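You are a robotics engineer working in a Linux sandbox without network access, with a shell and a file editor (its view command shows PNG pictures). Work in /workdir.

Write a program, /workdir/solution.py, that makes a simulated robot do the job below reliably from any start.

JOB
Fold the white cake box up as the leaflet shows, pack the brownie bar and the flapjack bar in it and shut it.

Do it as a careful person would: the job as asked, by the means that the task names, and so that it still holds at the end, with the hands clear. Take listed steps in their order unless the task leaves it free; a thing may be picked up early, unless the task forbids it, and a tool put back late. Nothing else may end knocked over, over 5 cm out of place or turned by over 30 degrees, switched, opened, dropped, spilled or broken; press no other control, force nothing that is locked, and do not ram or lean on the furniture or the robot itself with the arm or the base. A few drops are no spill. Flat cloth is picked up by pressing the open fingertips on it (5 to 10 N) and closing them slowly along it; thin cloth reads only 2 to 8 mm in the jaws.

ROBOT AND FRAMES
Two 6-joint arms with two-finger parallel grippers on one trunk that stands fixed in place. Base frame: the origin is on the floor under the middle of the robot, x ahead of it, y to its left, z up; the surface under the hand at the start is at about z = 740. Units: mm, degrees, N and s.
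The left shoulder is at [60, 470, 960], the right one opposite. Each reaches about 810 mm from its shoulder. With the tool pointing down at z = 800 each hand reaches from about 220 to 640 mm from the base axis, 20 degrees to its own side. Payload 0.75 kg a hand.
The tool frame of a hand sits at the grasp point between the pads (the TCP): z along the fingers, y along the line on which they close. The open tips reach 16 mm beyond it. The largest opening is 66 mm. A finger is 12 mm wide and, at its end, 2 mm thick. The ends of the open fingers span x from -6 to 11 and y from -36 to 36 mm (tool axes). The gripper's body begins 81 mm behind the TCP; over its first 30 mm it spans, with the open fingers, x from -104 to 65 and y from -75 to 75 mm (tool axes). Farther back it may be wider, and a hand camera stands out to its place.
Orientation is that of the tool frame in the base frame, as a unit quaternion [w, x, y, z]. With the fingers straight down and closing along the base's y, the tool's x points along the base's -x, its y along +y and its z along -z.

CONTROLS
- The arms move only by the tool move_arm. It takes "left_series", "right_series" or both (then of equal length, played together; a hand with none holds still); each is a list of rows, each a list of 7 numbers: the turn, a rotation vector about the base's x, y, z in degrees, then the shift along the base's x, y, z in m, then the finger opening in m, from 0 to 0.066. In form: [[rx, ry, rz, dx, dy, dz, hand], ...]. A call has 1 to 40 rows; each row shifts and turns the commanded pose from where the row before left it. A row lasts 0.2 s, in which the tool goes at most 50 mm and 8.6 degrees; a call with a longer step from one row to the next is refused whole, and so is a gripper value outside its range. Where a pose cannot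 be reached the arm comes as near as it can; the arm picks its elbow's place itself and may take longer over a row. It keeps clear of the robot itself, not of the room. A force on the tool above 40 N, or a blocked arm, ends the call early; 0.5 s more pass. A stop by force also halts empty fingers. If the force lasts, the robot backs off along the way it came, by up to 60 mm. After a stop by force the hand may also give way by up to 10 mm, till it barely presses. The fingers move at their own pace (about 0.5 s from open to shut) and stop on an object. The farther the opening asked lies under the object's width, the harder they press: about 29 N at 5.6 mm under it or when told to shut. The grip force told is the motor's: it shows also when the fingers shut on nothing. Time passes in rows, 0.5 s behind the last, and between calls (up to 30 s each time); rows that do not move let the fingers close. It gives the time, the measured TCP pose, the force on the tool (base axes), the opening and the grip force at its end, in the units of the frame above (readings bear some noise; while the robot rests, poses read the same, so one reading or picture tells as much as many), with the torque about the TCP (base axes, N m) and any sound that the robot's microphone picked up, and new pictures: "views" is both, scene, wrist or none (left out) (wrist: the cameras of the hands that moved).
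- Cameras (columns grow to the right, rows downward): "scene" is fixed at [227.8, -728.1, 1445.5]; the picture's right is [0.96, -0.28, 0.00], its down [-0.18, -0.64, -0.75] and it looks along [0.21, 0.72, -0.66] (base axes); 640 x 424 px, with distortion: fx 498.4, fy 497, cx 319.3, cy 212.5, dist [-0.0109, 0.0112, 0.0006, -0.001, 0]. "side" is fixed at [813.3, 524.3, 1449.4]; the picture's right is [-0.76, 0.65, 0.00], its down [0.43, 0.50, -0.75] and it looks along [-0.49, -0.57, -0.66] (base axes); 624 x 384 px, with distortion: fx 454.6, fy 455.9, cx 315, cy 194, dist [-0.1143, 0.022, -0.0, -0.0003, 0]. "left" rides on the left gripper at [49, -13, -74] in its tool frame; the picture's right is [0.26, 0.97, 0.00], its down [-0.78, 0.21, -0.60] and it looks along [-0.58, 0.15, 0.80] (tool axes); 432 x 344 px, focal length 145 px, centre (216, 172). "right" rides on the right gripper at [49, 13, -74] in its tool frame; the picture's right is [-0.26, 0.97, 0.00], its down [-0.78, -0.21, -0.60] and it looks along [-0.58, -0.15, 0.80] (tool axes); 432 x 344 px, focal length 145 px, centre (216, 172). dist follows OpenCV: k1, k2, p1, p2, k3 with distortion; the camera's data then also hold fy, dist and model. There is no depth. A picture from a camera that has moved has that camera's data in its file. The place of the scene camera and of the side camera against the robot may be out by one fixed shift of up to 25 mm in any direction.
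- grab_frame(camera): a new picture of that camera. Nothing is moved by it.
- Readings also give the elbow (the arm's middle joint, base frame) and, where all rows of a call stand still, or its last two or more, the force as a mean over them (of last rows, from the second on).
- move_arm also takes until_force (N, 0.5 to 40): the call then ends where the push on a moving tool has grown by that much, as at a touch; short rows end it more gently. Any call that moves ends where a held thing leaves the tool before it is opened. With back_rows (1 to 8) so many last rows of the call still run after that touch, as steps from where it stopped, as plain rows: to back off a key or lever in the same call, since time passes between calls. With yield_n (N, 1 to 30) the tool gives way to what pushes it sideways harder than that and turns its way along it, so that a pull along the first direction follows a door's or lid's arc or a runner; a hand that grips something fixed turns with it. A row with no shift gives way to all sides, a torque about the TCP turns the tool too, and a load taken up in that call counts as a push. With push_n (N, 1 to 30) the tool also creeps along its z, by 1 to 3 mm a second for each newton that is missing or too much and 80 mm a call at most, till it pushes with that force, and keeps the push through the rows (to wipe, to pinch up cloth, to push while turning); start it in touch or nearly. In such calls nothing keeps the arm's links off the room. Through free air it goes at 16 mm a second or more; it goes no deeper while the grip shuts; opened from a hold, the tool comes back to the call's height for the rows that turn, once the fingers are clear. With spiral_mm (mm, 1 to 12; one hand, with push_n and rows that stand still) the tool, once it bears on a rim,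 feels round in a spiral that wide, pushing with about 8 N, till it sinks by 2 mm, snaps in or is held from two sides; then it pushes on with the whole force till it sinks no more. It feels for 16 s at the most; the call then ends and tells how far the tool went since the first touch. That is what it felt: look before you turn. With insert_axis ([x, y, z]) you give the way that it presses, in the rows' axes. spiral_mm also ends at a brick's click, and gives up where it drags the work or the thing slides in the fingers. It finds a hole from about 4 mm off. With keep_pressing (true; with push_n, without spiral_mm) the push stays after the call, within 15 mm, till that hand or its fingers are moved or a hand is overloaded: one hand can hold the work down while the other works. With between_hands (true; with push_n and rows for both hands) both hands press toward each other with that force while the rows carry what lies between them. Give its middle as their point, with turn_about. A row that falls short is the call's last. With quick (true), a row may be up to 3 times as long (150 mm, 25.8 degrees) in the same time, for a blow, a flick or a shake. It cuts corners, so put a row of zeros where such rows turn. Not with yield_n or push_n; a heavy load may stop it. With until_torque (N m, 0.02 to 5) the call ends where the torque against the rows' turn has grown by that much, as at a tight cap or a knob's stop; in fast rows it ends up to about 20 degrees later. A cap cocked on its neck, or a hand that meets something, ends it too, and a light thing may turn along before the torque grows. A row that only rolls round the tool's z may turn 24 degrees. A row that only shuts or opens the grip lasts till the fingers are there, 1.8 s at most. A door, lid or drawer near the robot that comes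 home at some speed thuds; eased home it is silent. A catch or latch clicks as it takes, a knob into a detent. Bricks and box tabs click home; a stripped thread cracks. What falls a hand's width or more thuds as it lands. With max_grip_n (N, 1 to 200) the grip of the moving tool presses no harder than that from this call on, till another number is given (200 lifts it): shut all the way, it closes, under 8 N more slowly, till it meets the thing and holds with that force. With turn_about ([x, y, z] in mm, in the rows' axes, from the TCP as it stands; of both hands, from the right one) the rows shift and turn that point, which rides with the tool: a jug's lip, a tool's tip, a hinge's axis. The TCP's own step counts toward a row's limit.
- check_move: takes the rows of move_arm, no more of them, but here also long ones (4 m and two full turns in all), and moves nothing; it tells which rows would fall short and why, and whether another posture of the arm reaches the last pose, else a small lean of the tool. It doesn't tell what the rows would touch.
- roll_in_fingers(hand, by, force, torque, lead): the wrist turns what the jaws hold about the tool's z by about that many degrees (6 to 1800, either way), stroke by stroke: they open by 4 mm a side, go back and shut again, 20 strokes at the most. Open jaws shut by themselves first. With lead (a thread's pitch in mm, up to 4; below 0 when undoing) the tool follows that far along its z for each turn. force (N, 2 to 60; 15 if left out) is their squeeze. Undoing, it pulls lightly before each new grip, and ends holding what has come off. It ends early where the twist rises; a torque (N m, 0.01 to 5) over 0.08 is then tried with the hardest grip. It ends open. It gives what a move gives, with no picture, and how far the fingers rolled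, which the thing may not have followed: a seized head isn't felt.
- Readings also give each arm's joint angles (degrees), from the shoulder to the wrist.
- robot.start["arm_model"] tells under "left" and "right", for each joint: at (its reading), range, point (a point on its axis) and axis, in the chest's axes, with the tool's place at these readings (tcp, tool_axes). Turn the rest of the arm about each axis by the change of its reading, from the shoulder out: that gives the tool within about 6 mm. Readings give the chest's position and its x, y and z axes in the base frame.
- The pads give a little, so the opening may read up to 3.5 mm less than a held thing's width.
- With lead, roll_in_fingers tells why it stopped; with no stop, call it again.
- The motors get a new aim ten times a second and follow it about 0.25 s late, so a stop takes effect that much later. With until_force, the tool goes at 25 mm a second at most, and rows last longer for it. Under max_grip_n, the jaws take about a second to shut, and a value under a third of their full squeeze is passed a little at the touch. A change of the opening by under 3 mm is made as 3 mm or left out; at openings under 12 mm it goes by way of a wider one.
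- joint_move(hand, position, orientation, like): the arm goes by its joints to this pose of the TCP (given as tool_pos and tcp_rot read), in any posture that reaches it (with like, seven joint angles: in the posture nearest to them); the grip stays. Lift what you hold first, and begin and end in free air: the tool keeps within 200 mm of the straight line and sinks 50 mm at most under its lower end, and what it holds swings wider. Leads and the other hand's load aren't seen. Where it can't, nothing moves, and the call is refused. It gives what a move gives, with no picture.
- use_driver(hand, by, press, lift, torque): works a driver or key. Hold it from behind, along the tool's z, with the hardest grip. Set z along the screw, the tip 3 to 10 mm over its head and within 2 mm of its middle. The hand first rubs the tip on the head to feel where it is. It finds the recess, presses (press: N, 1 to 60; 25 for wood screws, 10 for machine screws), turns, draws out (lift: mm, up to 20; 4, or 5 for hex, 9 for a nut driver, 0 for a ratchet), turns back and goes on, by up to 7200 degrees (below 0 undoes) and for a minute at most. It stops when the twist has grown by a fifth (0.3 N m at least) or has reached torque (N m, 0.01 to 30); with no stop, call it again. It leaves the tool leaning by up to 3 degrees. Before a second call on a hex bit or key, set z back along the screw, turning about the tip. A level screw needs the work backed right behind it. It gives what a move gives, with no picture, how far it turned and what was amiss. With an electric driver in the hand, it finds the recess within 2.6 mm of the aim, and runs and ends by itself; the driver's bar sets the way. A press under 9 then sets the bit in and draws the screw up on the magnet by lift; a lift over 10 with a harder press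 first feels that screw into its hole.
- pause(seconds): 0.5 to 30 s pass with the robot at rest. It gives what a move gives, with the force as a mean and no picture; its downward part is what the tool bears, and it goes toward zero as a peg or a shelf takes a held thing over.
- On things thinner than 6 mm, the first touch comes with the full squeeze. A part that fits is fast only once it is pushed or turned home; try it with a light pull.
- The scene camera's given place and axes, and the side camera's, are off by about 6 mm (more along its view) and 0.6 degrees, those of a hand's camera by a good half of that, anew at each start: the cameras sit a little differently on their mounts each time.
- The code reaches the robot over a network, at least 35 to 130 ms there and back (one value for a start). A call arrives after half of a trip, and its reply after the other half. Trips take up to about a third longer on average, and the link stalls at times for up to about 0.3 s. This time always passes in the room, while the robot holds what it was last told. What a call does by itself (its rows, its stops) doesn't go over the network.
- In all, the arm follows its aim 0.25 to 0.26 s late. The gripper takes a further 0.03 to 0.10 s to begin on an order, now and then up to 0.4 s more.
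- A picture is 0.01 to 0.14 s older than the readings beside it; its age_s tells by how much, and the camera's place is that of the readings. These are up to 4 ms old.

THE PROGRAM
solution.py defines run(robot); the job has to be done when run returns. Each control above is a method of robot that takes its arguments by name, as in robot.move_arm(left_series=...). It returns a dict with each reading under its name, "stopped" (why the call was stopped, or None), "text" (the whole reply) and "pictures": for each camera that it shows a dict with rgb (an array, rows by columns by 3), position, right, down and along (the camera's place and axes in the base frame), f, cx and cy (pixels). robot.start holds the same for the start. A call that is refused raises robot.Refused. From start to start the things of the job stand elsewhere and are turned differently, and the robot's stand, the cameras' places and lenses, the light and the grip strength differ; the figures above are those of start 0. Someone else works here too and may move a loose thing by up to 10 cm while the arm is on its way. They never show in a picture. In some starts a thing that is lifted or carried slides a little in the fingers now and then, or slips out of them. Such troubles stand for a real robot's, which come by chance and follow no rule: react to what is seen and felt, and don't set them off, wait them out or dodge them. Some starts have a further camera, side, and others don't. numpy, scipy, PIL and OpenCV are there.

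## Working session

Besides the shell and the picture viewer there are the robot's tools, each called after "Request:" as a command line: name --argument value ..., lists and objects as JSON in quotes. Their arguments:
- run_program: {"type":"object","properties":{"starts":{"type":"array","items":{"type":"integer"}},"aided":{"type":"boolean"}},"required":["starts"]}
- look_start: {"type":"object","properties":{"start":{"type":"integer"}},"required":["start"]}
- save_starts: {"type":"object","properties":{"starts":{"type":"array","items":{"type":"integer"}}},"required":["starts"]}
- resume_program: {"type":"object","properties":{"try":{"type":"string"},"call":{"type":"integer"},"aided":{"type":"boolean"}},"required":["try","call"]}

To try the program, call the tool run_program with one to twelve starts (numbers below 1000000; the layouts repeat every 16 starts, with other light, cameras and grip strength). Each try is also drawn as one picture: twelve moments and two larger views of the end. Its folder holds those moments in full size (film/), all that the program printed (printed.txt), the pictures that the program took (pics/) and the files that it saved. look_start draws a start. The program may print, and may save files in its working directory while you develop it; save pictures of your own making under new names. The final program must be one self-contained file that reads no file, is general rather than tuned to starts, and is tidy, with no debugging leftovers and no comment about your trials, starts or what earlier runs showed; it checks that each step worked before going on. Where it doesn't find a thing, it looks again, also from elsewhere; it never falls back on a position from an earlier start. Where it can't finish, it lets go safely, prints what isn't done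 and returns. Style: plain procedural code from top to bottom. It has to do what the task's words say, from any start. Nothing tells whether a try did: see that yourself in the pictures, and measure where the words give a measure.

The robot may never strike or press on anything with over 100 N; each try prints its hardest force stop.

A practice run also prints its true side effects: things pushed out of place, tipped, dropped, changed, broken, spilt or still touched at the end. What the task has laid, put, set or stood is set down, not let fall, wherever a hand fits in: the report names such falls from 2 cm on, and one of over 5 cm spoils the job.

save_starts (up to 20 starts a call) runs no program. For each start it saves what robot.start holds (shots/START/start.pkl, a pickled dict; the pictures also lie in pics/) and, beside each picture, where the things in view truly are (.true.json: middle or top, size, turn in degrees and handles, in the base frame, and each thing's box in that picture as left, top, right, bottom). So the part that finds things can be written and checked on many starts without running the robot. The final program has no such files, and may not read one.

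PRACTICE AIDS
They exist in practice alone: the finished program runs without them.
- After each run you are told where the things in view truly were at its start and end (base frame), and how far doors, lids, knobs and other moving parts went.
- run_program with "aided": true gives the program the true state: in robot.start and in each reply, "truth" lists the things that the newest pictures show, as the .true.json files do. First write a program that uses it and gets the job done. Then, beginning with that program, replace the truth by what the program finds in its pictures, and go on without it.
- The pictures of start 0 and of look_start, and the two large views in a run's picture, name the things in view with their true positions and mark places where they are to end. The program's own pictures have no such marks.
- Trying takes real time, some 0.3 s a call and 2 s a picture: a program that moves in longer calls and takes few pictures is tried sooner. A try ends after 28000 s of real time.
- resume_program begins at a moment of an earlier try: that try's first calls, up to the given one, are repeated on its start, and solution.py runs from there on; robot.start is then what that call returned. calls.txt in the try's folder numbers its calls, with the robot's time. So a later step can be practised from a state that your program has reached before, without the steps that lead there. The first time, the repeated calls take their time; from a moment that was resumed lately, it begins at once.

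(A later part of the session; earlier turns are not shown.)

```bash
cd /workdir && cat src/4fold.py
```

```text
# ---------------------------------------------------------------- flaps

# For each flap: the point of its crease at which it is lifted, and its length from there.
FLAPS = {("side", -1): ((-81.5, -55), 53.5), ("side", 1): ((81.5, -55), 53.5), "inner": ((0, 146.3), 52.5),
         ("wing", -1): ((-77.1, -245), 45.3), ("wing", 1): ((77.1, -245), 45.3), "flap": ((0, -303), 44.9)}


def hold(hand, along, lean=0.65):
    """Keep the card down with the shut fingertips, at this place on its middle line."""
    if state[hand]["push"].any() and np.linalg.norm(tip_of(hand) - to_base(state["box"], (0, along, 0))) < 20:
        return
    z, y = ((0.1, -lean, -1), -ALONG_X) if hand == "left" else ((0, lean, -1), ALONG_X)
    let_go(hand)
    travel(hand, at((0, along, 16), z, y))
    locate_box()
    move(**{hand: at((0, along, 16), z, y)})
    settle(hand, within=2, tries=1)
    move(**{hand: at((0, along, 2), z, y)}, step=4, free=False)
    to_spare = 33 - bear(hand, 12 * DOWN)
    bear(hand, min(20, 12 + to_spare) * DOWN)


def lift_flap(name):
    """Pin the card beside a crease with one fingertip, take the flat flap's edge on the other pad, and tip the hand."""
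    (hinge, length), outward, shift = FLAPS[name], PANELS[name][1], np.zeros(3)
    hand, pin, angle = ("left", 4.5, 36) if name == "inner" else ("right", 6.0, 38 if name == "flap" else 40)
    y, wide = ALONG_Y if outward[1] else -ALONG_X, length + pin + 5
    # The tilt that puts the outer tip on the table, a little more for the lid's flaps.
    level = (2.4, 3.4, 1.6, 2.9, 4.0, 2.0)[state["attempt"] % 6] + 0.8 * (PANELS[name][0] == "lid")

    def fingers(tipped, height, opening, press=0.0, width=None):
        z = DOWN + np.tan(np.radians(tipped - level)) * outward
        p, R, _ = at([*hinge, height] - pin * outward, z, y, width or opening, -np.sign(outward @ y))
        return p + shift, R, opening, press * DOWN

    def pinch(tipped):
        return fingers(tipped, 2, length + pin - 14, 22 + 12 * (outward[0] > 0), length + pin * np.cos(np.radians(tipped)))

    if hand == "right":
        rest("left")
    travel(hand, fingers(0, 25, wide), 70)
    locate_box()
    move(**{hand: fingers(0, 14, wide)})
    for _ in range(4):
        settle(hand)
        move(**{hand: [fingers(0, 2, wide), fingers(0, 2, wide, 22)]}, step=4, free=False)
        off = (miss_of(hand) + shift) * [1, 1, 0]
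        if abs(off @ place_of(state["box"])[1] @ outward) < 2:
            break
        shift -= 0.8 * off
        move(**{hand: [fingers(0, 3, wide), fingers(0, 14, wide)]}, step=4, free=False)
    else:
        return False
    move(**{hand: [pinch(0)] * 5}, free=False, max_grip_n=9)
    squeeze = move(**{hand: [pinch(a) for a in np.linspace(3, angle, 10)]}, free=False)[hand + "_grip_force"]
    move(**{hand: [fingers(angle, 3, wide - 4, 4), fingers(angle, 10, wide)]}, step=8, free=False, max_grip_n=200)
    move(**{hand: fingers(angle / 2, 70, 66)}, step=15)
    state["folds"][name] = 17 if squeeze > 3 else 5
    return squeeze > 3


def pad_by(hinge, outward, y, opening=66, tilt=5.0):
    """Waypoints for the pad of an open hand beside a flap: by distance outward from its hinge, height and push."""
    def pad(distance, height, push=(0, 0)):
        z = DOWN - np.tan(np.radians(tilt)) * outward
        pose = at([*hinge, height] + distance * outward, z, y, opening, np.sign(outward @ y))
        return *pose, place_of(state["box"])[1] @ (push[0] * outward - push[1] * DOWN)

    return pad


def fold_over(pad, length, angle, push):
    """Catch the lifted edge of a flap on the right pad, lead it over to an angle and let the crease set there."""
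    def over(a, force):
        c, s = np.cos(np.radians(a)), np.sin(np.radians(a))
        return pad((length - 9) * c + 1.5 * s, 1.5 + (length - 9) * s - 1.5 * c, (-force * s, force * c))

    travel("right", pad(length + 8, 14), 75)
    move(right=[pad(length + 8, 1), pad(length - 2, 1)], step=8, free=False)
    arc = [over(a, max(0, a - 70) / 18) for a in (10, 25, 45, 70, 90, 105, 125, 140) if a < angle - 8]
    move(right=arc + [over(angle - 8, push)], step=5, free=False)
    dwell(2)
    move(right=over(angle, push), step=2, free=False)
    dwell()
    move(right=[over(angle - 20, 0), over(angle - 55, 0), pad(35, length + 15)], step=10)


def fold_flap(name):
    """Bend a side or a lid wing so far that it springs back to square.

    The lid's flap is bent less: its spring against the front wall is what keeps the lid shut."""
    (hinge, length), outward = FLAPS[name], PANELS[name][1]
    enough = 55 if name == "flap" else 80
    if locate_box(name) < enough:
        if state["folds"][name] < 12 and state["attempt"] and not lift_flap(name):
            return False
        if name == "flap":
            hold("left", -185, 0.55)
            fold_over(pad_by(hinge, outward, ALONG_Y, 25, 35), length, 115, 3)
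        elif name[0] == "wing":
            hold("left", -185, 0.55)
            fold_over(pad_by((hinge[0], -268), outward, ALONG_X), length, 155, 7)
        else:
            hold("left", 35)
            fold_over(pad_by(hinge, outward, ALONG_X), length, 158, 7)
            state["folds"].update({("ear", name[1], end): -32 for end in (-1, 1)})
        locate_box(name)
    return state["folds"][name] >= enough


# ---------------------------------------------------------------- ears

def fold_ear(side, end):
    """Sweep an ear round with the inner finger, well past square, while the outer finger backs the side wall.

    A back ear is bent a little farther: if it stood out, the back wall would wedge under it."""
    def fingers(inner, outer, along, height, lean=0.8):
        z = (-0.012 * max(0, inner - 105) * (side < 0), -lean * end, -1)
        return at((side * (inner + outer) / 2, end * (83.2 + along), height), z, -end * ALONG_X, outer - inner)

    def sweep(a, outer=0, lean=0.8):
        across, along = 45 * np.sin(np.radians(a)), 45 * np.cos(np.radians(a))
        inner = 82.7 - across + 1.5 * np.sign(along)
        return fingers(inner, max(inner, outer), along + 7, 13 + across * (0.12 if a <= 90 else 0.08), lean)

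    hand, name = "left" if end > 0 else "right", ("ear", side, end)
    hold(*(("right", -25) if end > 0 else ("left", 100)))
    travel(hand, fingers(130, 130, 95, 45), 90)
    locate_box()
    move(**{hand: [fingers(130, 130, 72, 15), fingers(130, 130, 46, 13)]}, step=10)
    move(**{hand: [sweep(-10), sweep(10), sweep(30, 70), sweep(50, 90), sweep(70, 94), sweep(88, 93, 0.55)]}, step=8, free=False)
    move(**{hand: [sweep(105, 88, 0.3)] + [sweep(a, 85, 0.3) for a in (120, 135, 149 if end > 0 else 157)]}, step=6, free=False)
    dwell()
    move(**{hand: [fingers(inner, 85, -30, 15, 0.3) for inner in (47, 38, 29, 20, 17, 17)]}, free=False)
    reply = move(**{hand: [fingers(22, 88, -33, 25, 0.3), fingers(24, 90, -30, 75, 0.3)]}, step=15, views="wrist")
    state["folds"][name] = read_ear(views_in(reply)[0], name)
    return state["folds"][name] >= 65


# ---------------------------------------------------------------- the front wall

def jaws(lower, upper, push=(0, 0)):
    """Waypoint of the left hand with its two fingertips at these (Y, Z) in the middle of the box."""
    across = np.subtract(lower, upper)
    pose = at((0, *np.add(lower, upper) / 2), (0, across[1], -across[0]), (0, *across), np.linalg.norm(across))
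    return *pose, place_of(state["box"])[1] @ [0, *push]


def raise_front():
    """Get a finger under the inner wall's lifted edge and lead the front wall up against the ears."""
    if locate_box("front") < 20:
        hold("right", -25)
        if state["attempt"] and not lift_flap("inner"):
            return False
        pad = pad_by((0, 86.7), ALONG_Y, ALONG_Y, 52, 45)
        travel("left", pad(125, 35), 70)
        move(left=pad(122, 6), step=10, free=False)
        move(left=[pad(103, 4), pad(99, 14)], step=6, free=False)
        arc = ((93, 25), (90, 40), (88, 55), (88, 70), (88, 85), (88, 95))
        move(left=[pad(r * np.cos(np.radians(a)), r * np.sin(np.radians(a))) for r, a in arc], step=10, free=False)
        dwell(3)
        move(left=[pad(40, 85), pad(90, 90), pad(125, 90)], step=15)
        locate_box("front")
    return state["folds"]["front"] >= 20


def roll_front():
    """Stand the front wall up with one finger, roll its top and the inner wall over the ears with the other, and lock it."""
    def rising(angle, opening):
        angle, tilt = np.radians([angle, 48])
        upper = np.array([86.7 + 94 * np.cos(angle), 1.5 + 94 * np.sin(angle)])
        return jaws(upper + opening * np.array([np.cos(tilt), -np.sin(tilt)]), upper)

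    if state["attempt"]:
        locate_box("front", "top", "inner")
        state["rolled"] |= state["folds"]["top"] + state["folds"]["inner"] > 70
    hold("right", -25)
    if state["rolled"]:     # the wall now leans out with its top hooked over, so the lower finger has to keep low
        travel("left", jaws((160, 32), (133, 90)), 80)
        path = [((108, 32), (83, 90)), ((87, 40), (64, 92)), ((86, 40), (54, 72)), ((87, 36), (46, 56)), ((88, 26), (46, 36))]
    else:
        travel("left", jaws((205.1, 69.9), (205, 70)), 70)
        move(left=jaws((185.1, 54.9), (185, 55)), step=15)
        move(left=[rising(35, 0.1), rising(55, 15), rising(70, 35), rising(85, 55)], step=10, free=False)
        path = [((110, 55), (68, 95)), ((98, 46), (52, 85)), ((95, 38), (42, 70)), ((94, 30), (38, 52)), ((93, 22), (43, 32))]
    for lower, upper in path + [((99, 16), (49, 20)), ((105, 11), (55, 12))]:
        move(left=jaws(lower, upper), step=6, degrees=4, free=False)
    state["folds"].update(front=90, top=90, inner=90)
    state["rolled"] = True
    bear("right", 6 * DOWN)
    seat_tabs()
    grip("right", 36)
    rest(*HANDS)
    return locate_box("front", "top", "inner") > 78 and (state["clicks"] >= 2 or state["attempt"] >= 2)


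def square_side(side):
    """Grip a side with the right hand and hold it upright: one that leans out lifts its ear, which props the wall's top."""
    def astride(height):
        return at((81.5 * side, -25, height), (0.05 * side, 0.65, -1), ALONG_X, 36)

    grip("right", 36)
    let_go("right")
    travel("right", astride(75), 80)
    move(right=astride(18), step=10)
    grip("right", 0, 15)
    bear("right", 6 * DOWN)


def seat_tabs():
    """Pinch the inner wall against the front wall, then push it down till its tabs click into the floor."""
    def astride(y, height, tilt, opening=0):
        return at((0, y, height), (0, np.tan(np.radians(tilt)), -1), ALONG_Y, opening)

    def rim(x, height, press=0.0):
        return *at((x, 82, height), DOWN, ALONG_X), press * DOWN

    for _ in range(6):
        grip("left", 45)
        move(left=astride(81, 14, 10, 45), free=False)
        grip("left", 0)
        move(left=astride(82, 15, -2), degrees=2, free=False)
        if state["left"]["width"] < 11:
            break
    if not 5 < state["left"]["width"] < 11:
        raise Failed("the inner wall doesn't lie against the front wall")
    for side, squeeze in ((0, 12), (1, 15), (-1, 15), (1, 20), (-1, 20)):
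        if side:
            grip("left", 0, 3)
            square_side(side)
            move(left=astride(83, 20, 0), step=4, free=False)
        grip("left", 0, squeeze)
        force = (18 + squeeze / 2) * DOWN + (squeeze - 12) * ALONG_Y
        move(left=[(*astride(83, 12, 0), 0.85 * force), (*astride(83, 5, 0), force)], step=2, free=False)
        bear("left", np.zeros(3))
        if state["clicks"] >= 2:
            break
    grip("left", 30)
    move(left=[astride(82, 75, 0, 30), rim(0, 75)], step=15)
    for x in (0, -45, 45):
        move(left=rim(x, 66))
        move(left=[rim(x, 57), rim(x, 55, 20)], step=4, free=False)
        move(left=[rim(x, 57), rim(x, 68)], step=4, free=False)
        if state["clicks"] >= 2:
            break


# ---------------------------------------------------------------- sliding the half-folded box

def on_front(height, opening=0.0, tipped=0.0):
    """Waypoint of the left fingers astride the front wall, with the box tipped over its front edge."""
    R = turn([-np.radians(tipped), 0, 0])
    return at([0, 88.2, 0] + R @ [0, -4.8, height], R @ DOWN, ALONG_Y, opening)


def take_front(height, force):
    """Grip the rolled front wall with the left hand."""
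    travel("left", on_front(75, 40), 90)
    locate_box()
    move(left=on_front(75, 40))
    settle("left", within=2)
    move(left=on_front(height, 40), step=10)
    if not 5 < grip("left", 0, force) < 13:
        raise Failed("the front wall isn't between the fingers")


def shift_box(place):
    """Take the box by its rolled front wall and slide it to a place."""
    take_front(30, 15)
    state["box"] = place.copy()
    move(left=on_front(30), step=10, degrees=3)
    settle("left", within=2)
    grip("left", 40)
    move(left=on_front(90, 40), step=15)


def draw_box(place):
    """Slide the box to a place with a hand that holds it down."""
    hand, along = ("right", -25) if "front" in state["folds"] else ("left", 100)
    hold(hand, along)
    shift, (p, R) = np.array([*(place - state["box"])[:2], 0]), state[hand]["goal"]
    shift, force = shift + 6 * unit(shift), 8 * unit(shift) + 20 * DOWN     # the card trails the command
    move(**{hand: [(p, R, None, force), (p + shift, R, None, force), (p + shift, R, None, 20 * DOWN)]}, step=10, free=False)
    state["box"] = state["box"] + [*(tip_of(hand) - p - R @ TIP)[:2], 0]


def place_box(slack):
    """Bring the box to the place for the present part of the work, unless it lies there or its lid is already over."""
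    place, degrees = state[state["part"]], 4 + slack / 2 if state["part"] == "lid" else 90
    if not lies_at(place, 14 + slack, degrees):
        rest(*HANDS)
        if state["part"] != "lid":
            draw_box(place)
        elif "back" not in state["folds"] or locate_box("back", "lid") < 60:
            shift_box(place)
        rest(*HANDS)
        locate_box()
    return lies_at(place, 14 + slack, degrees)


def move_on(part):
    """Go over to the next part of the work, with the bars out of its way."""
    clear_bars()
    state["part"] = part
    return place_box(2 * state["attempt"])


# ---------------------------------------------------------------- the back wall and the lid

FROM_BEHIND = (0, 1, -1)    # the right fingers' direction when they work on the lid's outside


def on_panel(name, point, **folds):
    """Where a point of the flat blank lies in the box frame with some creases at other angles."""
    origin, axes = folded(BASE, {**state["folds"], **folds})[name]
    return origin + axes @ point - [0, 0, TABLE]


def raise_back():
    """Lead the back wall up to square by the lid's flap, then lay the lid out again for its wings to be folded."""
    def fingers(back, lid, opening, finger):
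        point = on_panel("flap", (0, -325, 1.5 + 2.5 * finger), back=back, lid=lid)
        return at(np.maximum(point, [0, -400, 1 + 0.7 * opening * (finger > 0)]), FROM_BEHIND, ALONG_Y, opening, finger)

    def below(y, height):
        return at((0, y, height), FROM_BEHIND, ALONG_Y, 40, -1)

    if state["attempt"] and locate_box("flap") < 10 and not lift_flap("flap"):
        return False
    hold("left", 0)
    travel("right", below(-360, 25), 75)
    move(right=[below(-358, 5), below(-336, 3)], step=8, free=False)
    for back in (4, 10, 20, 30, 40, 50, 60, 70, 80, 90):
        move(right=fingers(back, min(20 + state["attempt"], 0.7 * back), 40, -1), step=12, free=False)
    risen = locate_box("back", "lid") > 70
    way_down = [fingers(70, 12, 40, -1), fingers(55, 8, 40, -1)] + [fingers(a, 0, 40, 1) for a in (45, 35, 25, 15)]
    move(right=way_down, step=25, free=False)
    move(right=[fingers(8, 0, 16, 1), fingers(0, 0, 16, 1)], step=10, free=False)
    state["folds"].update(back=1, lid=0)
    dwell()
    hold("left", -185, 0.55)
    move(right=[below(-330, 2), below(-365, 4), below(-375, 50)], step=15, free=False)
    return risen


def behind_lid(back, lid, along=70.0):
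    """Waypoint of the shut right fingertips on the outside of the lid."""
    return at(on_panel("lid", (0, -139.7 - along, -2), back=back, lid=lid), FROM_BEHIND, -ALONG_X)


def stand_lid():
    """Tip the box forward to get a finger under its lid, and set the back wall's crease so that the lid stays up."""
    rest(*HANDS)
    if locate_box("back", "lid") < 28:
        travel("right", at((0, -345, 15), FROM_BEHIND, -ALONG_X), 100)
        settle("right", within=2)
        take_front(25, 20)
        move(left=[on_front(25, 0, a) for a in (5, 10, 15, 20)], degrees=3, free=False)
        move(right=at((0, -275, 8), FROM_BEHIND, -ALONG_X), step=12, free=False)
        move(left=[on_front(25, 0, a) for a in (15, 10, 5, 0)], degrees=3, free=False)
        for arc in ((15, 25, 35, 45), (55, 65, 75, 85, 92)):
            move(right=[behind_lid(a, min(20, 0.5 * a), 135) for a in arc], step=15, free=False)
        dwell()
        move(right=[behind_lid(a, 8, 135) for a in (75, 60, 45, 30, 20)], step=20, free=False)
        grip("left", 40)
        move(left=on_front(90, 40), right=drawn_back("right"), step=15)
        rest(*HANDS)
        locate_box("back", "lid")
    return state["folds"]["back"] >= 28


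def lies_in_box(pose):
    return np.abs(from_base(state["box"], to_base(pose, BAR_OUTLINE))[:, :2]).max() < 88


def pack(name, along):
    """Lay a bar across the box's floor at this place."""
    views = views_in(rest(*HANDS, views="both"))
    locate_box()
    pose = find_bar(name, views)
    if not lies_in_box(pose):
        spot = np.array([*to_base(state["box"], (0, along, 0))[:2], state["box"][2] + 90])
        carry_bar(name, pose, [spot], CARD, 72)
    score, pose = search_bar(overlook(state["box"]), name, state["box"], CARD)
    return score > 0.4 and lies_in_box(pose)


def lead_lid():
    """With the left fingers on the rim, push the back wall up and the lid over till its flap nears the front wall."""
    def rim(y, height, press=0.0):
        return *at((0, y, height), (0.1, -1, -1), -ALONG_X), press * DOWN

    travel("left", rim(84, 70), 110)
    locate_box()
    move(left=rim(84, 70))
    settle("left", within=2)
    move(left=[rim(84, 58), rim(84, 56, 12)], step=4, free=False)
    travel("right", behind_lid(20, 0, 120), 120)
    move(right=behind_lid(20, 0))
    settle("right", within=2)
    move(right=[behind_lid(a, min(20, 0.3 * a)) for a in (35, 45, 55, 65, 75, 85, 91)], step=20, free=False)
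    for arc in ((30, 36), (42, 48), (55, 62)):
        move(right=[behind_lid(91, a) for a in arc], step=8, free=False)
    move(left=[rim(84, 58), rim(90, 62), rim(150, 90), rim(150, 150)], step=12, free=False)


def tuck_flap():
    """With the right fingers behind the box, pinch the flap in over the lid's corner and press the lid home."""
    def corner(lid, flap, gap=0.0):
        return jaws(on_panel("flap", (0, -334, -gap), back=89, lid=lid, flap=flap)[1:],
                    on_panel("lid", (0, -278, -gap), back=89, lid=lid)[1:])

    def behind(y, height):
        return at((0, y, height), FROM_BEHIND, -ALONG_X)

    p, R, opening, _ = corner(69, 70, 8)
    move(left=swing("left", (p - 25 * R[:, 2], R, opening)), right=behind_lid(91, 65), step=20)
    settle("left", within=1.5)
    move(left=corner(69, 70), step=5, free=False)
    move(right=[behind_lid(91, 55), behind(-104, 72), behind(-102, 36), behind(-91, 36)], step=10, free=False)
    for lid, flap in ((69, 82), (69, 93), (69, 104), (69, 116), (73, 116), (77, 116)):
        move(left=corner(lid, flap), step=3, degrees=3, free=False)
    move(left=[jaws((82, 62), (46, 84)), jaws((83, 61), (48, 72)), jaws((82.5, 59), (50, 59))], step=3, degrees=3, free=False)
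    move(left=jaws((82.5, 55), (50, 55), (0, -12)), step=3, free=False)
    dwell()
    move(left=[jaws((82.5, 58), (50, 58)), jaws((82.5, 100), (50, 100))], right=[behind(-105, 40), behind(-130, 80)],
         step=8, free=False)


def is_shut():
    rest(*HANDS)
    return locate_box("back", "lid") + state["folds"]["lid"] > 172


def shut():
    if not is_shut():
        lead_lid()
        tuck_flap()
        state["folds"].update(back=88, lid=92, flap=87)
        dwell(5)
        return is_shut()
    return True
```

```bash
cd /workdir && cat src/5run.py && cat dev2.py && cat b2.sh s2.sh
```

```text
# ---------------------------------------------------------------- the job

ATTEMPTS = 7
# Each part of the job with its steps; a step looks first, acts, and returns whether it has worked.
JOB = [("finding the flat box", [(calibrate, SURVEY[::2]), (choose_places,)]),
       ("sliding it to where both hands reach it", [(bring_blank,), (calibrate, SURVEY), (move_on, "sides")]),
       ("raising its sides", [(step, ("side", side)) for step in (lift_flap, fold_flap) for side in (-1, 1)]),
       ("folding its ears in", [(fold_ear, 1, -1), (fold_ear, -1, -1), (move_on, "front"),
                                (fold_ear, 1, 1), (fold_ear, -1, 1)]),
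       ("raising its front wall", [(lift_flap, "inner"), (lift_flap, "inner"), (raise_front,)]),
       ("locking its inner wall", [(roll_front,)]),
       ("raising its back wall", [(move_on, "lid"), (lift_flap, ("wing", -1)), (lift_flap, ("wing", 1)),
                                  (lift_flap, "flap"), (raise_back,)]),
       ("folding the lid's wings and flap", [(fold_flap, ("wing", -1)), (fold_flap, ("wing", 1)), (fold_flap, "flap"),
                                             (stand_lid,)]),
       ("packing the brownie bar", [(pack, "brownie", 22)]),
       ("packing the flapjack bar", [(pack, "flapjack", -40)]),
       ("shutting the box", [(shut,)])]


def back_off():
    """Let go of whatever the fingers touch, and take both hands out of the way."""
    for _ in range(3):
        try:
            low = [hand for hand in HANDS if tip_of(hand)[2] < TABLE + 200]
            for hand in low:
                bear(hand, np.zeros(3))
                grip(hand, min(66, state[hand]["width"] + 15) if state[hand]["width"] > 2 else 0)
            if low:
                move(**{hand: drawn_back(hand) for hand in low}, step=12)
            rest(*HANDS)
            return
        except (Failed, state["robot"].Refused) as trouble:
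            print("Backing off:", trouble)


def carry_out(step, *arguments):
    """Repeat a step till it has worked; back off whenever it is cut short, and put the box back if it was pushed away."""
    state["firmness"] = 1.0
    for state["attempt"] in range(ATTEMPTS):
        try:
            if state["part"]:
                place_box(12)
            if step(*arguments):
                return True
        except (Failed, state["robot"].Refused) as trouble:
            print("Cut short:", trouble)
            back_off()
            if "sides" in state:
                find_box_again()
    return False


def run(robot):
    set_up(robot)
    for index, (_, steps) in enumerate(JOB):
        if not all(carry_out(*step) for step in steps):
            back_off()
            print("Not done: " + ", ".join(part for part, _ in JOB[index:]) + ".")
            return
    print("The box is folded, packed and shut.")


# ---------------------------------------------------------------- development harness
import pickle, time
np.set_printoptions(precision=1, suppress=True, linewidth=250)
OUT = open('out.txt', 'w'); LOG = []; NCALL = [0]; TRUTH = {}; KEEP = [True]; PEAK = [0, '']; G = globals()
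def say(*a):
    OUT.write(' '.join(f'{x:.2f}' if isinstance(x, (float, np.floating)) else str(x) for x in a) + '\n'); OUT.flush()
def truth(r):
    t = r.get('truth', [])
    if isinstance(t, dict): t = t['things']
    return {a['name'].replace('white cake box ', '').replace('white cake ', ''): a for a in t}
SHORT = {'right side': 'RS', 'left side': 'LS', 'right front ear': 'RFE', 'left front ear': 'LFE', 'right back ear': 'RBE', 'left back ear': 'LBE', 'front wall': 'FW', 'wall top': 'WT', 'inner wall': 'IW', 'back wall': 'BW', 'lid': 'LID', 'right lid wing': 'RW', 'left lid wing': 'LW', 'lid flap': 'LF'}
NAME = {'RS': ('side', -1), 'LS': ('side', 1), 'RFE': ('ear', -1, 1), 'LFE': ('ear', 1, 1), 'RBE': ('ear', -1, -1), 'LBE': ('ear', 1, -1), 'FW': 'front', 'WT': 'top', 'IW': 'inner', 'BW': 'back', 'LID': 'lid', 'RW': ('wing', -1), 'LW': ('wing', 1), 'LF': 'flap'}
BYNAME = {v: k for k, v in NAME.items()}; SHOWN = {}
def true_angles(): return {s: TRUTH[k]['now'] for k, s in SHORT.items() if k in TRUTH}
def changed():
    out = [(s, a) for s, a in true_angles().items() if abs(a - SHOWN.get(s, 0)) > 1.5]; SHOWN.update(out)
    return ' '.join(f'{s}={a:.0f}' for s, a in out)
def dbox():
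    b = TRUTH.get('box')
    return f"dbox {np.r_[b['centre'][:2], (b['yaw'] + 360) % 360 - 180] - state.get('box', 0)}{' tilt %s' % b['tilt'] if b.get('tilt') else ''}" if b else ''
def where():
    import traceback
    return '>'.join(f'{f.name}:{f.lineno}' for f in traceback.extract_stack() if 'solution' in f.filename and f.lineno < HARNESS and f.name not in ('run', 'carry_out', 'send', 'move', '<genexpr>', '<module>'))
class Spy:
    def __init__(s, robot): s.robot = robot; s.start = s.last = s.arm = robot.start; s.Refused = robot.Refused
    def __getattr__(s, n):
        def f(**k):
            r = getattr(s.robot, n)(**k); NCALL[0] += 1
            if 'left_wrist_force' in r:
                s.arm = r
                for h in HANDS:
                    F = np.linalg.norm(r[h + '_wrist_force'])
                    if F > PEAK[0]: PEAK[:] = F, h[0] + ' ' + where()
            if r.get('pictures'):
                TRUTH.update(truth(r))
                if KEEP[0]: LOG.append((NCALL[0], r, {h: state[h]['q'].copy() for h in HANDS}, state.get('box'), dict(state['folds']), where()))
            if r.get('stopped'): say('  STOP', NCALL[0], where(), r['stopped'][:95], *[np.round(r[h + '_wrist_force']) for h in HANDS])
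            if r.get('heard'): say('  HEARD', NCALL[0], r['heard'], where())
            if 'short' in r.get('text', ''): say('  TEXT', NCALL[0], [l[:160] for l in r['text'].split('\n') if 'short' in l])
            s.last = r
            if HOOK[0] and n == 'move_arm': HOOK[0](r)
            return r
        return f
HOOK = [None]
def tell(tag, *hands, pic=False):
    if pic: state['robot'].grab_frame(camera='scene')
    B = place_of(state['box'])[1]; r = state['robot'].arm
    say(f"  #{NCALL[0]} {tag}", *[f"{h[0].upper()} tip={from_base(state['box'], tip_of(h))} miss={B.T @ miss_of(h)} F={(B.T @ r[h + '_wrist_force']).round()} w={state[h]['width']:.0f} g={r[h + '_grip_force']:.1f}" for h in hands], *([dbox(), changed()] if pic else []))
def trace(*names, pic=True, views=None):
    """Log the hands after each move that is made inside these functions."""
    plain = G['move']
    def move(*a, **k):
        w = where(); on = any(n + ':' in w for n in names) and not any(n + ':' in w for n in ('travel', 'rest', 'settle'))
        if on and views and 'views' not in k: k['views'] = views
        r = plain(*a, **k)
        if on: tell(w.split('>')[-1], *[h for h in HANDS if k.get(h) is not None], pic=pic)
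        return r
    G['move'] = move
def wrap(name, after):
    plain = G[name]
    def f(*a, **k):
        r = plain(*a, **k); after(r, *a, **k); return r
    f.__name__ = name; G[name] = f
SHARE = [0]
wrap('cover_of', lambda r, v, poses: SHARE.append(r[1][0] / (r[0][0] + r[1][0] + 0.05)) if len(poses) == 1 else None)
wrap('locate_box', lambda r, *c: say(f'  #{NCALL[0]} located', state['box'], dbox(), f'bare {np.median(SHARE[-3:]):.3f}', *[f"{BYNAME[n]} {state['folds'][n]:.0f}/{true_angles().get(BYNAME[n], -99):.0f}" for n in c], '|', changed()))
wrap('read_ear', lambda r, v, n: say(f'  #{NCALL[0]} ear {BYNAME[n]} {r}/{true_angles().get(BYNAME[n], -99):.0f}'))
def _bar(r, views, name, *a):
    t = TRUTH.get(name + ' bar'); say(f'  #{NCALL[0]} bar', name, r[0], r[1], 'true', *([t['centre'], t['yaw'] % 180, t.get('tilt')] if t else []))
wrap('search_bar', _bar)
wrap('plan_carry', lambda r, *a: say('  plan', r))
wrap('grip', lambda r, h, o, *f: say(f'  #{NCALL[0]} grip', where().split('>')[-1], r, state['robot'].arm[h + '_grip_force']) if o == 0 else None)
wrap('search_box', lambda r, *a: say('  SEARCH', state['box'], '->', r))
def print(*a): say('  PRINT', *[str(x)[:110] for x in a])
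def save(name): pickle.dump((NCALL[0], {k: v for k, v in state.items() if k != 'robot'}), open(f'cp_{name}.pkl', 'wb'))
def label(step): return step[0].__name__ + ''.join(' ' + BYNAME.get(a, str(a)) for a in step[1:] if not isinstance(a, list))
def go(robot, checkpoint=None, last=99, first=None):
    robot = Spy(robot); start = 0
    if checkpoint:
        NCALL[0], d = pickle.load(open('/workdir/runs/%s/cp_%s.pkl' % checkpoint, 'rb')); state.update({'rolled': False, 'part': None, **d}); state['robot'] = robot; [state[h]['range'].__setitem__((2, 0), 0.35) for h in HANDS]; start = checkpoint[1] + 1
    else: set_up(robot)
    steps = [s for _, part in JOB for s in part]
    try:
        for i, step in list(enumerate(steps))[start if first is None else first:last + 1]:
            def logged(*a, f=G[step[0].__name__]):
                if state['attempt']: say('  RETRY', label(step), state['attempt'])
                return f(*a)
            PEAK[0] = 0; t = time.process_time(); ok = carry_out(logged, *step[1:]); robot.grab_frame(camera='scene'); save(i)
            say('STEP', i, label(step), 'ok' if ok else 'FAILED', f"call {NCALL[0]} t={robot.arm['t']:.0f} cpu={time.process_time() - t:.0f} peak {PEAK[0]:.0f} {PEAK[1]} |", changed(), *([state[p] for p in WORK] if i == 1 else []))
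            if not ok: back_off(); break
    finally:
        say('END', ' '.join(f'{s}={a:.0f}' for s, a in true_angles().items()), *[from_base((*TRUTH['box']['centre'][:2], TRUTH['box']['yaw'] + 180), np.array(TRUTH[b + ' bar']['centre'], float)).round() for b in BARS if b + ' bar' in TRUTH])
        save('end'); pickle.dump(LOG, open('log.pkl', 'wb'))
#!/bin/bash
# b2.sh [exp]: build the final program, or the program with the harness and an experiment
cd /workdir; cat src/*.py > solution.py
if [ -n "$1" ]; then n=$(wc -l < solution.py); { echo "HARNESS = $n"; cat dev2.py; echo "$1"; } >> solution.py; fi
python3 -m py_compile solution.py; python3 -m pyflakes solution.py 2>/dev/null | head
#!/bin/bash
# compact summary of a run call: s2.sh [NNN]
n=${1:-$(ls -d /workdir/runs/* | tail -1 | xargs basename | cut -c1-3)}
for d in /workdir/runs/${n}_*; do echo "== $(basename $d) $(grep STEP $d/out.txt | tail -1 | cut -d' ' -f2-8)"
grep -E 'STOP|RETRY|FAILED|PRINT|SEARCH|TEXT|END|HEARD' $d/out.txt | grep -v 'HEARD.*click' | grep -v 'PRINT.*stopped in' | sed -E 's/stopped in //; s/the force on the tool passed its limit//; s/\(the read[^[]*//; s/^ +//' | cut -c1-150; grep -A8 Traceback $d/printed.txt | tail -4; done
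```

```bash
cd /workdir && cat src/2vis.py
```

```text
# ---------------------------------------------------------------- the blank

# Box frame: origin under the middle of the floor, Y toward the front wall, X across, Z up.
CARD = 3.0
BASE = (0.0, 0.0, 0.0)                      # the pose (x, y, yaw) whose frame is the base's, lifted to the table
BAR = np.array([46.0, 100.0, 18.0])
BAR_OUTLINE = np.array([(-23, -50, 0), (23, -50, 0), (23, 50, 0), (-23, 50, 0)], float)
BAR_END = np.array([(-23, 19), (23, 19), (23, 50), (-23, 50)], float)


def panels():
    """Each panel of the flat blank: its parent, the direction away from its hinge, and its corners from the hinge round."""
    def whole(*half):
        return list(half) + [(-x, y) for x, y in half[::-1]]

    table = {"floor": (None, (0, 0), whole((81.5, -86.7), (81.5, 86.7))),
             "front": ("floor", (0, 1), whole((83.3, 86.7), (83.3, 139.7))),
             "top": ("front", (0, 1), whole((83.3, 139.7), (83.3, 146.3))),
             "inner": ("top", (0, 1), whole((79.2, 146.3), (76.1, 198.8), (62, 198.8), (62, 201.7), (28, 201.7), (28, 198.8))),
             "back": ("floor", (0, -1), whole((81.8, -86.7), (81.8, -139.7))),
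             "lid": ("back", (0, -1), whole((77.1, -139.7), (77.1, -303))),
             "flap": ("lid", (0, -1), whole((72.7, -303), (60.7, -347.9)))}
    ear = np.array([(83, 83.2), (83, 143.6), (123, 143.6), (133.1, 123.5), (133.1, 83.2)])
    wing = np.array([(77.1, -145.5), (91.7, -150.7), (106.6, -166.6), (122.4, -195.2), (122.4, -278.9), (77.1, -296.6)])
    for side in (-1, 1):
        table["side", side] = "floor", (side, 0), np.array([(81.5, -84), (135, -84), (135, 84), (81.5, 84)]) * [side, 1]
        table["wing", side] = "lid", (side, 0), wing * [side, 1]
        for end in (-1, 1):
            table["ear", side, end] = ("side", side), (0, end), ear * [side, end]
    return {name: (parent, np.array([*outward, 0.0]), np.c_[corners, np.full(len(corners), CARD / 2)])
            for name, (parent, outward, corners) in table.items()}


def border(corners, spacing=6.0):
    """Points round a panel, with the border's direction at each."""
    points, along = [], []
    for a, b in zip(corners, np.roll(corners, -1, 0)):
        length = np.linalg.norm(b - a)
        if length > 10:
            for t in np.linspace(2.5 / length, 1 - 2.5 / length, max(2, int(length / spacing))):
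                points.append(a + t * (b - a))
                along.append((b - a) / length)
    return np.array(points), np.array(along)


PANELS = panels()
BORDERS = {name: border(corners) for name, (_, _, corners) in PANELS.items()}


def place_of(pose):
    """Origin and axes of something that lies on the table at (x, y, yaw in degrees)."""
    return np.array([pose[0], pose[1], TABLE]), turn([0, 0, np.radians(pose[2])])


def to_base(pose, points):
    origin, axes = place_of(pose)
    return origin + np.asarray(points, float) @ axes.T


def from_base(pose, points):
    origin, axes = place_of(pose)
    return (points - origin) @ axes


def folded(pose, folds):
    """Origin and axes that take each panel from the flat blank to its place, with the creases at these angles."""
    places = {"floor": place_of(pose)}
    for name, (parent, outward, corners) in PANELS.items():
        if parent:
            origin, axes = places[parent]
            bent = axes @ turn(np.array([outward[1], -outward[0], 0]) * np.radians(folds.get(name, 0)))
            places[name] = origin + (axes - bent) @ corners[0], bent
    return places


# ---------------------------------------------------------------- cameras

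def sort_pixels(camera, rgb):
    """Masks of table, card and bars.  White is what the camera's pictures have mostly shown as their brightest part."""
    soft = cv2.GaussianBlur(rgb, (0, 0), 1.2)
    light, tint, blue = soft.mean(2), *np.moveaxis(np.diff(np.log(soft + 4)), 2, 0)
    bright = light > np.percentile(light, 92)
    white = np.percentile(tint[bright], 30)
    whites = state[camera].setdefault("whites", [])
    whites.append((white, np.median(blue[bright & (np.abs(tint - white) < 0.05)])))
    tint, blue = (values - cast for values, cast in zip((tint, blue), np.median(whites, 0)))
    return {"table": (tint > 0.14) & (light > 25),
            "card": (np.abs(tint) < 0.08) & (light > 0.55 * np.percentile(light, 95)),
            "pale": (np.abs(tint) < 0.08) & (light > 0.36 * np.percentile(light, 95)),
            "brownie": (tint < -0.15) & (blue > -0.3) & (light > 20),
            "flapjack": (tint < -0.06) & (blue < -0.4)}


def views_in(reply):
    """The pictures of a reply, each with its camera's data and its pixels sorted by colour."""
    views = []
    for name, picture in (reply.get("pictures") or {}).items():
        view = {key: picture[key] for key in ("f", "fy", "cx", "cy", "dist") if key in picture}
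        place = np.array(picture["position"], float)
        axes = Rotation.from_matrix(np.column_stack([picture["right"], picture["down"], picture["along"]])).as_matrix()
        if name in HANDS:
            arm = state[name]
            p, R = forward(arm, arm["q"])[:2]
            place, axes = arm.setdefault("mount", (R.T @ (place - p), R.T @ axes))
            view["q"] = arm["q"].copy()
        else:
            state.setdefault(name, {"cal": np.zeros(6)})
        rgb = np.asarray(picture["rgb"], np.float32)
        view.update(name=name, place=place, axes=axes, rgb=rgb, red=cv2.GaussianBlur(rgb[..., 0], (0, 0), 0.6))
        view.update(sort_pixels(name, rgb))
        views.append(view)
    return views


def camera_pose(view, cal=None):
    cal = state[view["name"]]["cal"] if cal is None else cal
    p, R = true_pose(state[view["name"]], view["q"], cal) if "q" in view else (np.zeros(3), np.eye(3))
    return p + R @ (view["place"] + cal[-6:-3]), R @ turn(np.radians(cal[-3:])) @ view["axes"]


def project(view, points, pose=None):
    """Pixel (column, row) of each point; far outside the picture for points behind the camera."""
    place, axes = pose or camera_pose(view)
    local = (points - place) @ axes
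    x, y = (local[..., :2] / np.maximum(local[..., 2:], 1e-3)).T
    if "dist" in view:
        k1, k2, p1, p2, k3 = view["dist"]
        r = np.minimum(x * x + y * y, 1.5)
        gain = 1 + k1 * r + k2 * r ** 2 + k3 * r ** 3
        x, y = x * gain + 2 * p1 * x * y + p2 * (r + 2 * x * x), y * gain + p1 * (r + 2 * y * y) + 2 * p2 * x * y
    return np.array([view["f"] * x + view["cx"], view.get("fy", view["f"]) * y + view["cy"]]).T - 0.5


def sample(image, pixels, order=1):
    pixels = pixels.clip(-9, 3000)
    return map_coordinates(image, [pixels[..., 1], pixels[..., 0]], output=np.float32, order=order, cval=0)


def table_grid(middle, reach, cell):
    """Points on the table round (x, y), rows along x and columns along y."""
    x, y = np.meshgrid(*(np.arange(m - r, m + r, cell) for m, r in zip(middle, reach)), indexing="ij")
    return np.dstack([x, y, np.full(x.shape, TABLE)])


def best_match(seen, grid, shapes, margin, yaws):
    """Score and pose (x, y, yaw) at which `seen` is highest inside the shapes and lowest round them."""
    cell = grid[1, 0, 0] - grid[0, 0, 0]
    reach = int((np.linalg.norm(np.vstack(shapes), axis=1).max() + margin) / cell) + 1
    seen = np.pad(seen.astype(np.float32), reach)
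    disc = cv2.getStructuringElement(cv2.MORPH_ELLIPSE, (2 * int(margin / cell) + 1,) * 2)
    best = (-np.inf, None)
    for yaw in yaws:
        inside = np.zeros((2 * reach + 1, 2 * reach + 1), np.uint8)
        for shape in shapes:
            corners = shape @ place_of((0, 0, yaw))[1][:2, :2].T / cell + reach
            cv2.fillPoly(inside, [np.round(corners[:, ::-1] * 16).astype(np.int32)], 1, shift=4)
        around = cv2.dilate(inside, disc) - inside
        score = cv2.matchTemplate(seen, (inside / inside.sum() - around / around.sum()).astype(np.float32), cv2.TM_CCORR)
        spot = np.unravel_index(score.argmax(), score.shape)
        if score[spot] > best[0]:
            best = (score[spot], np.array([*grid[spot][:2], yaw]))
    return best


def search_bar(views, name, near=None, floor=0.0):
    """Score (1 at best) and pose of a bar's two coloured ends; its length lies along the pose's Y."""
    def match(grid, yaws):
        seen, count = 0.0, 0.0
        for view in views:
            low, high = (project(view, grid + [0, 0, floor + height]) for height in (1, BAR[2] - 1))
            colour = np.minimum(sample(view[name], low), sample(view[name], high))
            other = np.maximum(*(sample(view["table"] | view["card"], pixels) for pixels in (low, high)))
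            weight = view["f"] / np.linalg.norm(grid - camera_pose(view)[0], axis=2)
            seen, count = seen + colour * weight, count + np.maximum(colour, other) * weight
        return best_match(seen / (count + 0.05), grid, [BAR_END, -BAR_END], 10, yaws)

    rough = match(table_grid(*((near[:2], (150, 150)) if near is not None else ((450, 0), (330, 560))), 4.0), range(0, 180, 10))[1]
    return match(table_grid(rough[:2], (75, 75), 1.0), rough[2] + np.arange(-10, 10.1, 1.0))


# ---------------------------------------------------------------- finding and measuring the box

def search_blank(views):
    """Score and rough pose of the flat blank: where its outline has card inside and table outside."""
    grid = table_grid((450, -100), (410, 700), 5.0)
    seen = sum(sample(view["card"] * 1.0 - view["table"], project(view, grid), 0) for view in views)
    return best_match(np.clip(seen, -1.5, 1.5), grid, [corners[:, :2] for _, _, corners in PANELS.values()], 25, range(-80, 81, 4))


def silhouette(view, places, camera):
    """The pixels that the box covers."""
    mask = np.zeros(view["red"].shape, np.uint8)
    for name, (origin, axes) in places.items():
        corners = PANELS[name][2]
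        ring = np.linspace(corners, np.roll(corners, -1, 0), 8, axis=1).reshape(-1, 3) @ axes.T + origin
        pixels = project(view, ring, camera).clip(-4000, 4000)
        cv2.fillPoly(mask, [np.round(pixels * 16).astype(np.int32)], 1, shift=4)
    return cv2.morphologyEx(mask, cv2.MORPH_CLOSE, np.ones((3, 3), np.uint8))


def find_edges(view, places, reach):
    """The points of the panels' outline that show as card against table within `reach` pixels, and where they show."""
    camera, edges = camera_pose(view), []
    covered = silhouette(view, places, camera)
    steps = np.arange(-reach - 4, reach + 4.01, 0.5)
    for name in PANELS:
        (origin, axes), (flat, along) = places[name], BORDERS[name]
        flat = flat + [0, 0, np.sign((camera[0] - origin) @ axes[:, 2] - CARD / 2)]
        pixels = project(view, origin + flat @ axes.T, camera)
        normal = (project(view, origin + (flat + along) @ axes.T, camera) - pixels)[:, ::-1] * [-1, 1]
        normal /= np.linalg.norm(normal, axis=1)[:, None] + 1e-9
        normal *= (sample(covered, pixels - 3.5 * normal, 0) - sample(covered, pixels + 3.5 * normal, 0))[:, None]
        line = pixels[:, None] + steps[None, :, None] * normal[:, None]
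        red = sample(view["red"], line)
        drop = (red[:, 7:-9] - red[:, 9:-7]) * sample(view["table"], line[:, 16:], 0) * sample(view["card"], line[:, :-16], 0)
        k = drop.argmax(1).clip(1, drop.shape[1] - 2)
        a, b, c = (drop[np.arange(len(k)), k + i] for i in (-1, 0, 1))
        found = (b > 8) & (a > 0) & (c > 0) & (b >= a) & (b >= c)
        offset = steps[k + 8] + 0.5 * np.clip(0.5 * (a - c) / np.minimum(a - 2 * b + c, -1e-6), -1, 1)
        edges.append((name, flat[found], (pixels + offset[:, None] * normal)[found], normal[found]))
    return edges


def edge_errors(view, edges, places, cal):
    points = np.vstack([places[name][0] + flat @ places[name][1].T for name, flat, _, _ in edges])
    seen, normal = (np.vstack([edge[i] for edge in edges]) for i in (2, 3))
    return ((project(view, points, camera_pose(view, cal)) - seen) * normal).sum(1)


ARM_DOUBT = np.array([0.5, 0.5, 0.5, 2.5, 2.5, 2.5, 0.4, 0.4, 0.4, 5, 5, 3, 4, 4, 4, 0.7, 0.7, 0.7])
CAMERA_DOUBT = np.array([15, 15, 15, 0.7, 0.7, 0.7])


def fit_box(views, reaches, creases=(), calibrate=False):
    """Fit the box's pose and the angles of some creases, and if asked the errors of arms and cameras, to the pictures.

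    Returns how many edge points of each picture agree with the fit."""
    def places_at(x):
        return folded(x[:3], {**state["folds"], **dict(zip(creases, x[3:]))})

    cameras = sorted({view["name"] for view in views}) if calibrate else []
    shape = 3 + len(creases)
    sizes = np.cumsum([shape] + [len(state[camera]["cal"]) for camera in cameras])
    slots = {camera: np.arange(sizes[i], sizes[i + 1]) for i, camera in enumerate(cameras)}
    x = np.concatenate([state["box"], [state["folds"].get(name, 0) for name in creases]] + [state[camera]["cal"] for camera in cameras])
    prior = np.concatenate([x[:shape], np.zeros(len(x) - shape)])
    doubt = np.concatenate([[30, 30, 10], [3] * len(creases)] + [ARM_DOUBT if camera in HANDS else CAMERA_DOUBT for camera in cameras])
    for reach in reaches:
        scale = max(0.5, reach / 6)
        found = [find_edges(view, places_at(x), reach) for view in views]
        for _ in range(3):
            H, g, agreeing = np.diag(1.0 / doubt ** 2), (x - prior) / doubt ** 2, []
            trials = [places_at(y) for y in x[:shape] + 0.01 * np.eye(shape + 1, shape, -1)]
            for view, edges in zip(views, found):
                cal, slot = (x[slots[view["name"]]], slots[view["name"]]) if calibrate else (None, np.arange(0))
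                errors = np.array([edge_errors(view, edges, places, cal) for places in trials]
                                  + [edge_errors(view, edges, trials[0], cal + step) for step in 0.01 * np.eye(len(slot))])
                e, J, slot = errors[0], (errors[1:] - errors[0]).T / 0.01, np.r_[0:shape, slot]
                weight = 1 / (1 + (e / scale) ** 2) / max(1.0, scale) ** 2
                H[np.ix_(slot, slot)] += J.T @ (J * weight[:, None])
                g[slot] += J.T @ (e * weight)
                agreeing.append(int((np.abs(e) < 1.5).sum()))
            x = x - np.linalg.solve(H, g)
        state["box"] = x[:3]
        state["folds"].update(zip(creases, x[3:shape]))
        for camera in cameras:
            state[camera]["cal"] = x[slots[camera]]
    return np.array(agreeing)


def cover_of(views, poses):
    """For each pose of the box, as it is folded now, the shares of it that fall on card and on bare table."""
    points = []
    for name, (origin, axes) in folded(BASE, state["folds"]).items():
        rim = BORDERS[name][0][::3]
        inward = PANELS[name][2].mean(0) - rim
        points.append(origin + (rim + 6 * inward / np.linalg.norm(inward, axis=1)[:, None]) @ axes.T)
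    points = np.vstack(points)
    placed = np.array([points @ place_of(pose)[1].T + [*pose[:2], 0] for pose in poses])
    pixels = [project(view, placed) for view in views]
    return [np.mean([sample(view[kind], spots, 0).mean(1) for view, spots in zip(views, pixels)], 0) for kind in ("pale", "table")]


def search_box(views):
    """The pose, within a good hand's width of the last, at which the box covers the most card and the least table."""
    pose = state["box"]
    for steps in ((20, 20, 6), (4, 4, 1.2)):
        poses = pose + np.array(list(itertools.product(range(-7, 8), repeat=3))) * steps
        card, table = cover_of(views, poses)
        pose = poses[np.argmax(card - 5 * table)]
    return pose


def read_creases(views, creases):
    """Set a chain of creases to the angles at which their panels cover the most card and the least bare table."""
    moving = {creases[0]}
    for panel, (parent, _, _) in PANELS.items():
        if parent in moving:
            moving.add(panel)
    options = list(itertools.product(*(range(0, 121, 30 if name in ("top", "inner") else 6) for name in creases)))
    trials = [folded(state["box"], {**state["folds"], **dict(zip(creases, angles))}) for angles in options]
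    scores = -3.0 * np.abs(np.array(options) - [state["folds"].get(name, 0) for name in creases]).sum(1)
    for view in views:
        camera = camera_pose(view)
        still = silhouette(view, {panel: trials[0][panel] for panel in PANELS if panel not in moving}, camera)
        evidence = (view["pale"] * over_table(view, camera) - view["table"] * 1.0) * (1 - cv2.dilate(still, np.ones((5, 5))))
        origin, axes = trials[0][creases[0]]
        pixel = np.linalg.norm(origin + axes @ PANELS[creases[0]][2].mean(0) - camera[0]) / view["f"]
        scores += [pixel ** 2 * (evidence * silhouette(view, {panel: places[panel] for panel in moving}, camera)).sum()
                   for places in trials]
    state["folds"].update(zip(creases, options[scores.argmax()]))


def read_ear(view, name):
    """The angle at which an ear's top edge lies along a thin brown line, as the card's cut edges show; 0 if none does."""
    rgb = cv2.GaussianBlur(view["rgb"], (0, 0), 0.7)
    rgb /= np.median(rgb[view["card"]], 0) if view["card"].any() else 255
    brown = cv2.morphologyEx(np.maximum(rgb[..., 0] - rgb[..., 2], 0), cv2.MORPH_TOPHAT, np.ones((9, 9)))
    near = np.exp(-(cv2.distanceTransform((brown < 0.06).astype(np.uint8), cv2.DIST_L2, 3) / 3) ** 2)
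    corners = PANELS[name][2]
    edge = np.vstack([np.linspace(corners[4], corners[3], 9)[2:], np.linspace(corners[3], corners[2], 5)[1:]])
    best = (0.45, 0)
    for angle in range(-45, 121, 5):
        origin, axes = folded(state["box"], {**state["folds"], name: angle})[name]
        for shift in itertools.product(range(-6, 7, 2), range(-6, 7, 2), [0]):
            best = max(best, (sample(near, project(view, origin + shift + edge @ axes.T)).mean(), angle))
    return best[1]


# ---------------------------------------------------------------- the table

TABLE_GRID = table_grid((450, -50), (400, 750), 5.0)


def map_table(views, covered):
    """Keep how far each point is from the nearest one that isn't bare table; the covered outlines count as bare."""
    votes = sum(sample(view["table"] * 1.0 - view["pale"], project(view, TABLE_GRID), 0) for view in views)
    bare = (votes > 0).astype(np.uint8)
    for outline in covered:
        corners = np.round((outline[:, :2] - TABLE_GRID[0, 0, :2])[:, ::-1] / 5).astype(np.int32)
        cv2.polylines(cv2.fillPoly(bare, [corners], 1), [corners], True, 1, 5)
    bare = cv2.morphologyEx(cv2.morphologyEx(bare, cv2.MORPH_CLOSE, np.ones((5, 5))), cv2.MORPH_OPEN, np.ones((5, 5)))
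    state["room"] = 5 * (cv2.distanceTransform(bare, cv2.DIST_L2, 5) - cv2.distanceTransform(1 - bare, cv2.DIST_L2, 5))


def room_at(points):
    """Distance from these points to the end of the bare table, below zero beyond it."""
    return sample(state["room"], (points[..., :2] - TABLE_GRID[0, 0, :2])[..., ::-1] / 5)


def over_table(view, camera):
    """The pixels that would show bare table if the box were gone."""
    rows, columns = np.indices(view["red"].shape)
    rays = np.dstack([columns - view["cx"], rows - view["cy"], np.full(rows.shape, view["f"])]) @ camera[1].T
    return 1.0 * (room_at(camera[0] + rays * (TABLE - camera[0][2]) / np.minimum(rays[..., 2:], -1e-3)) > 15)
```

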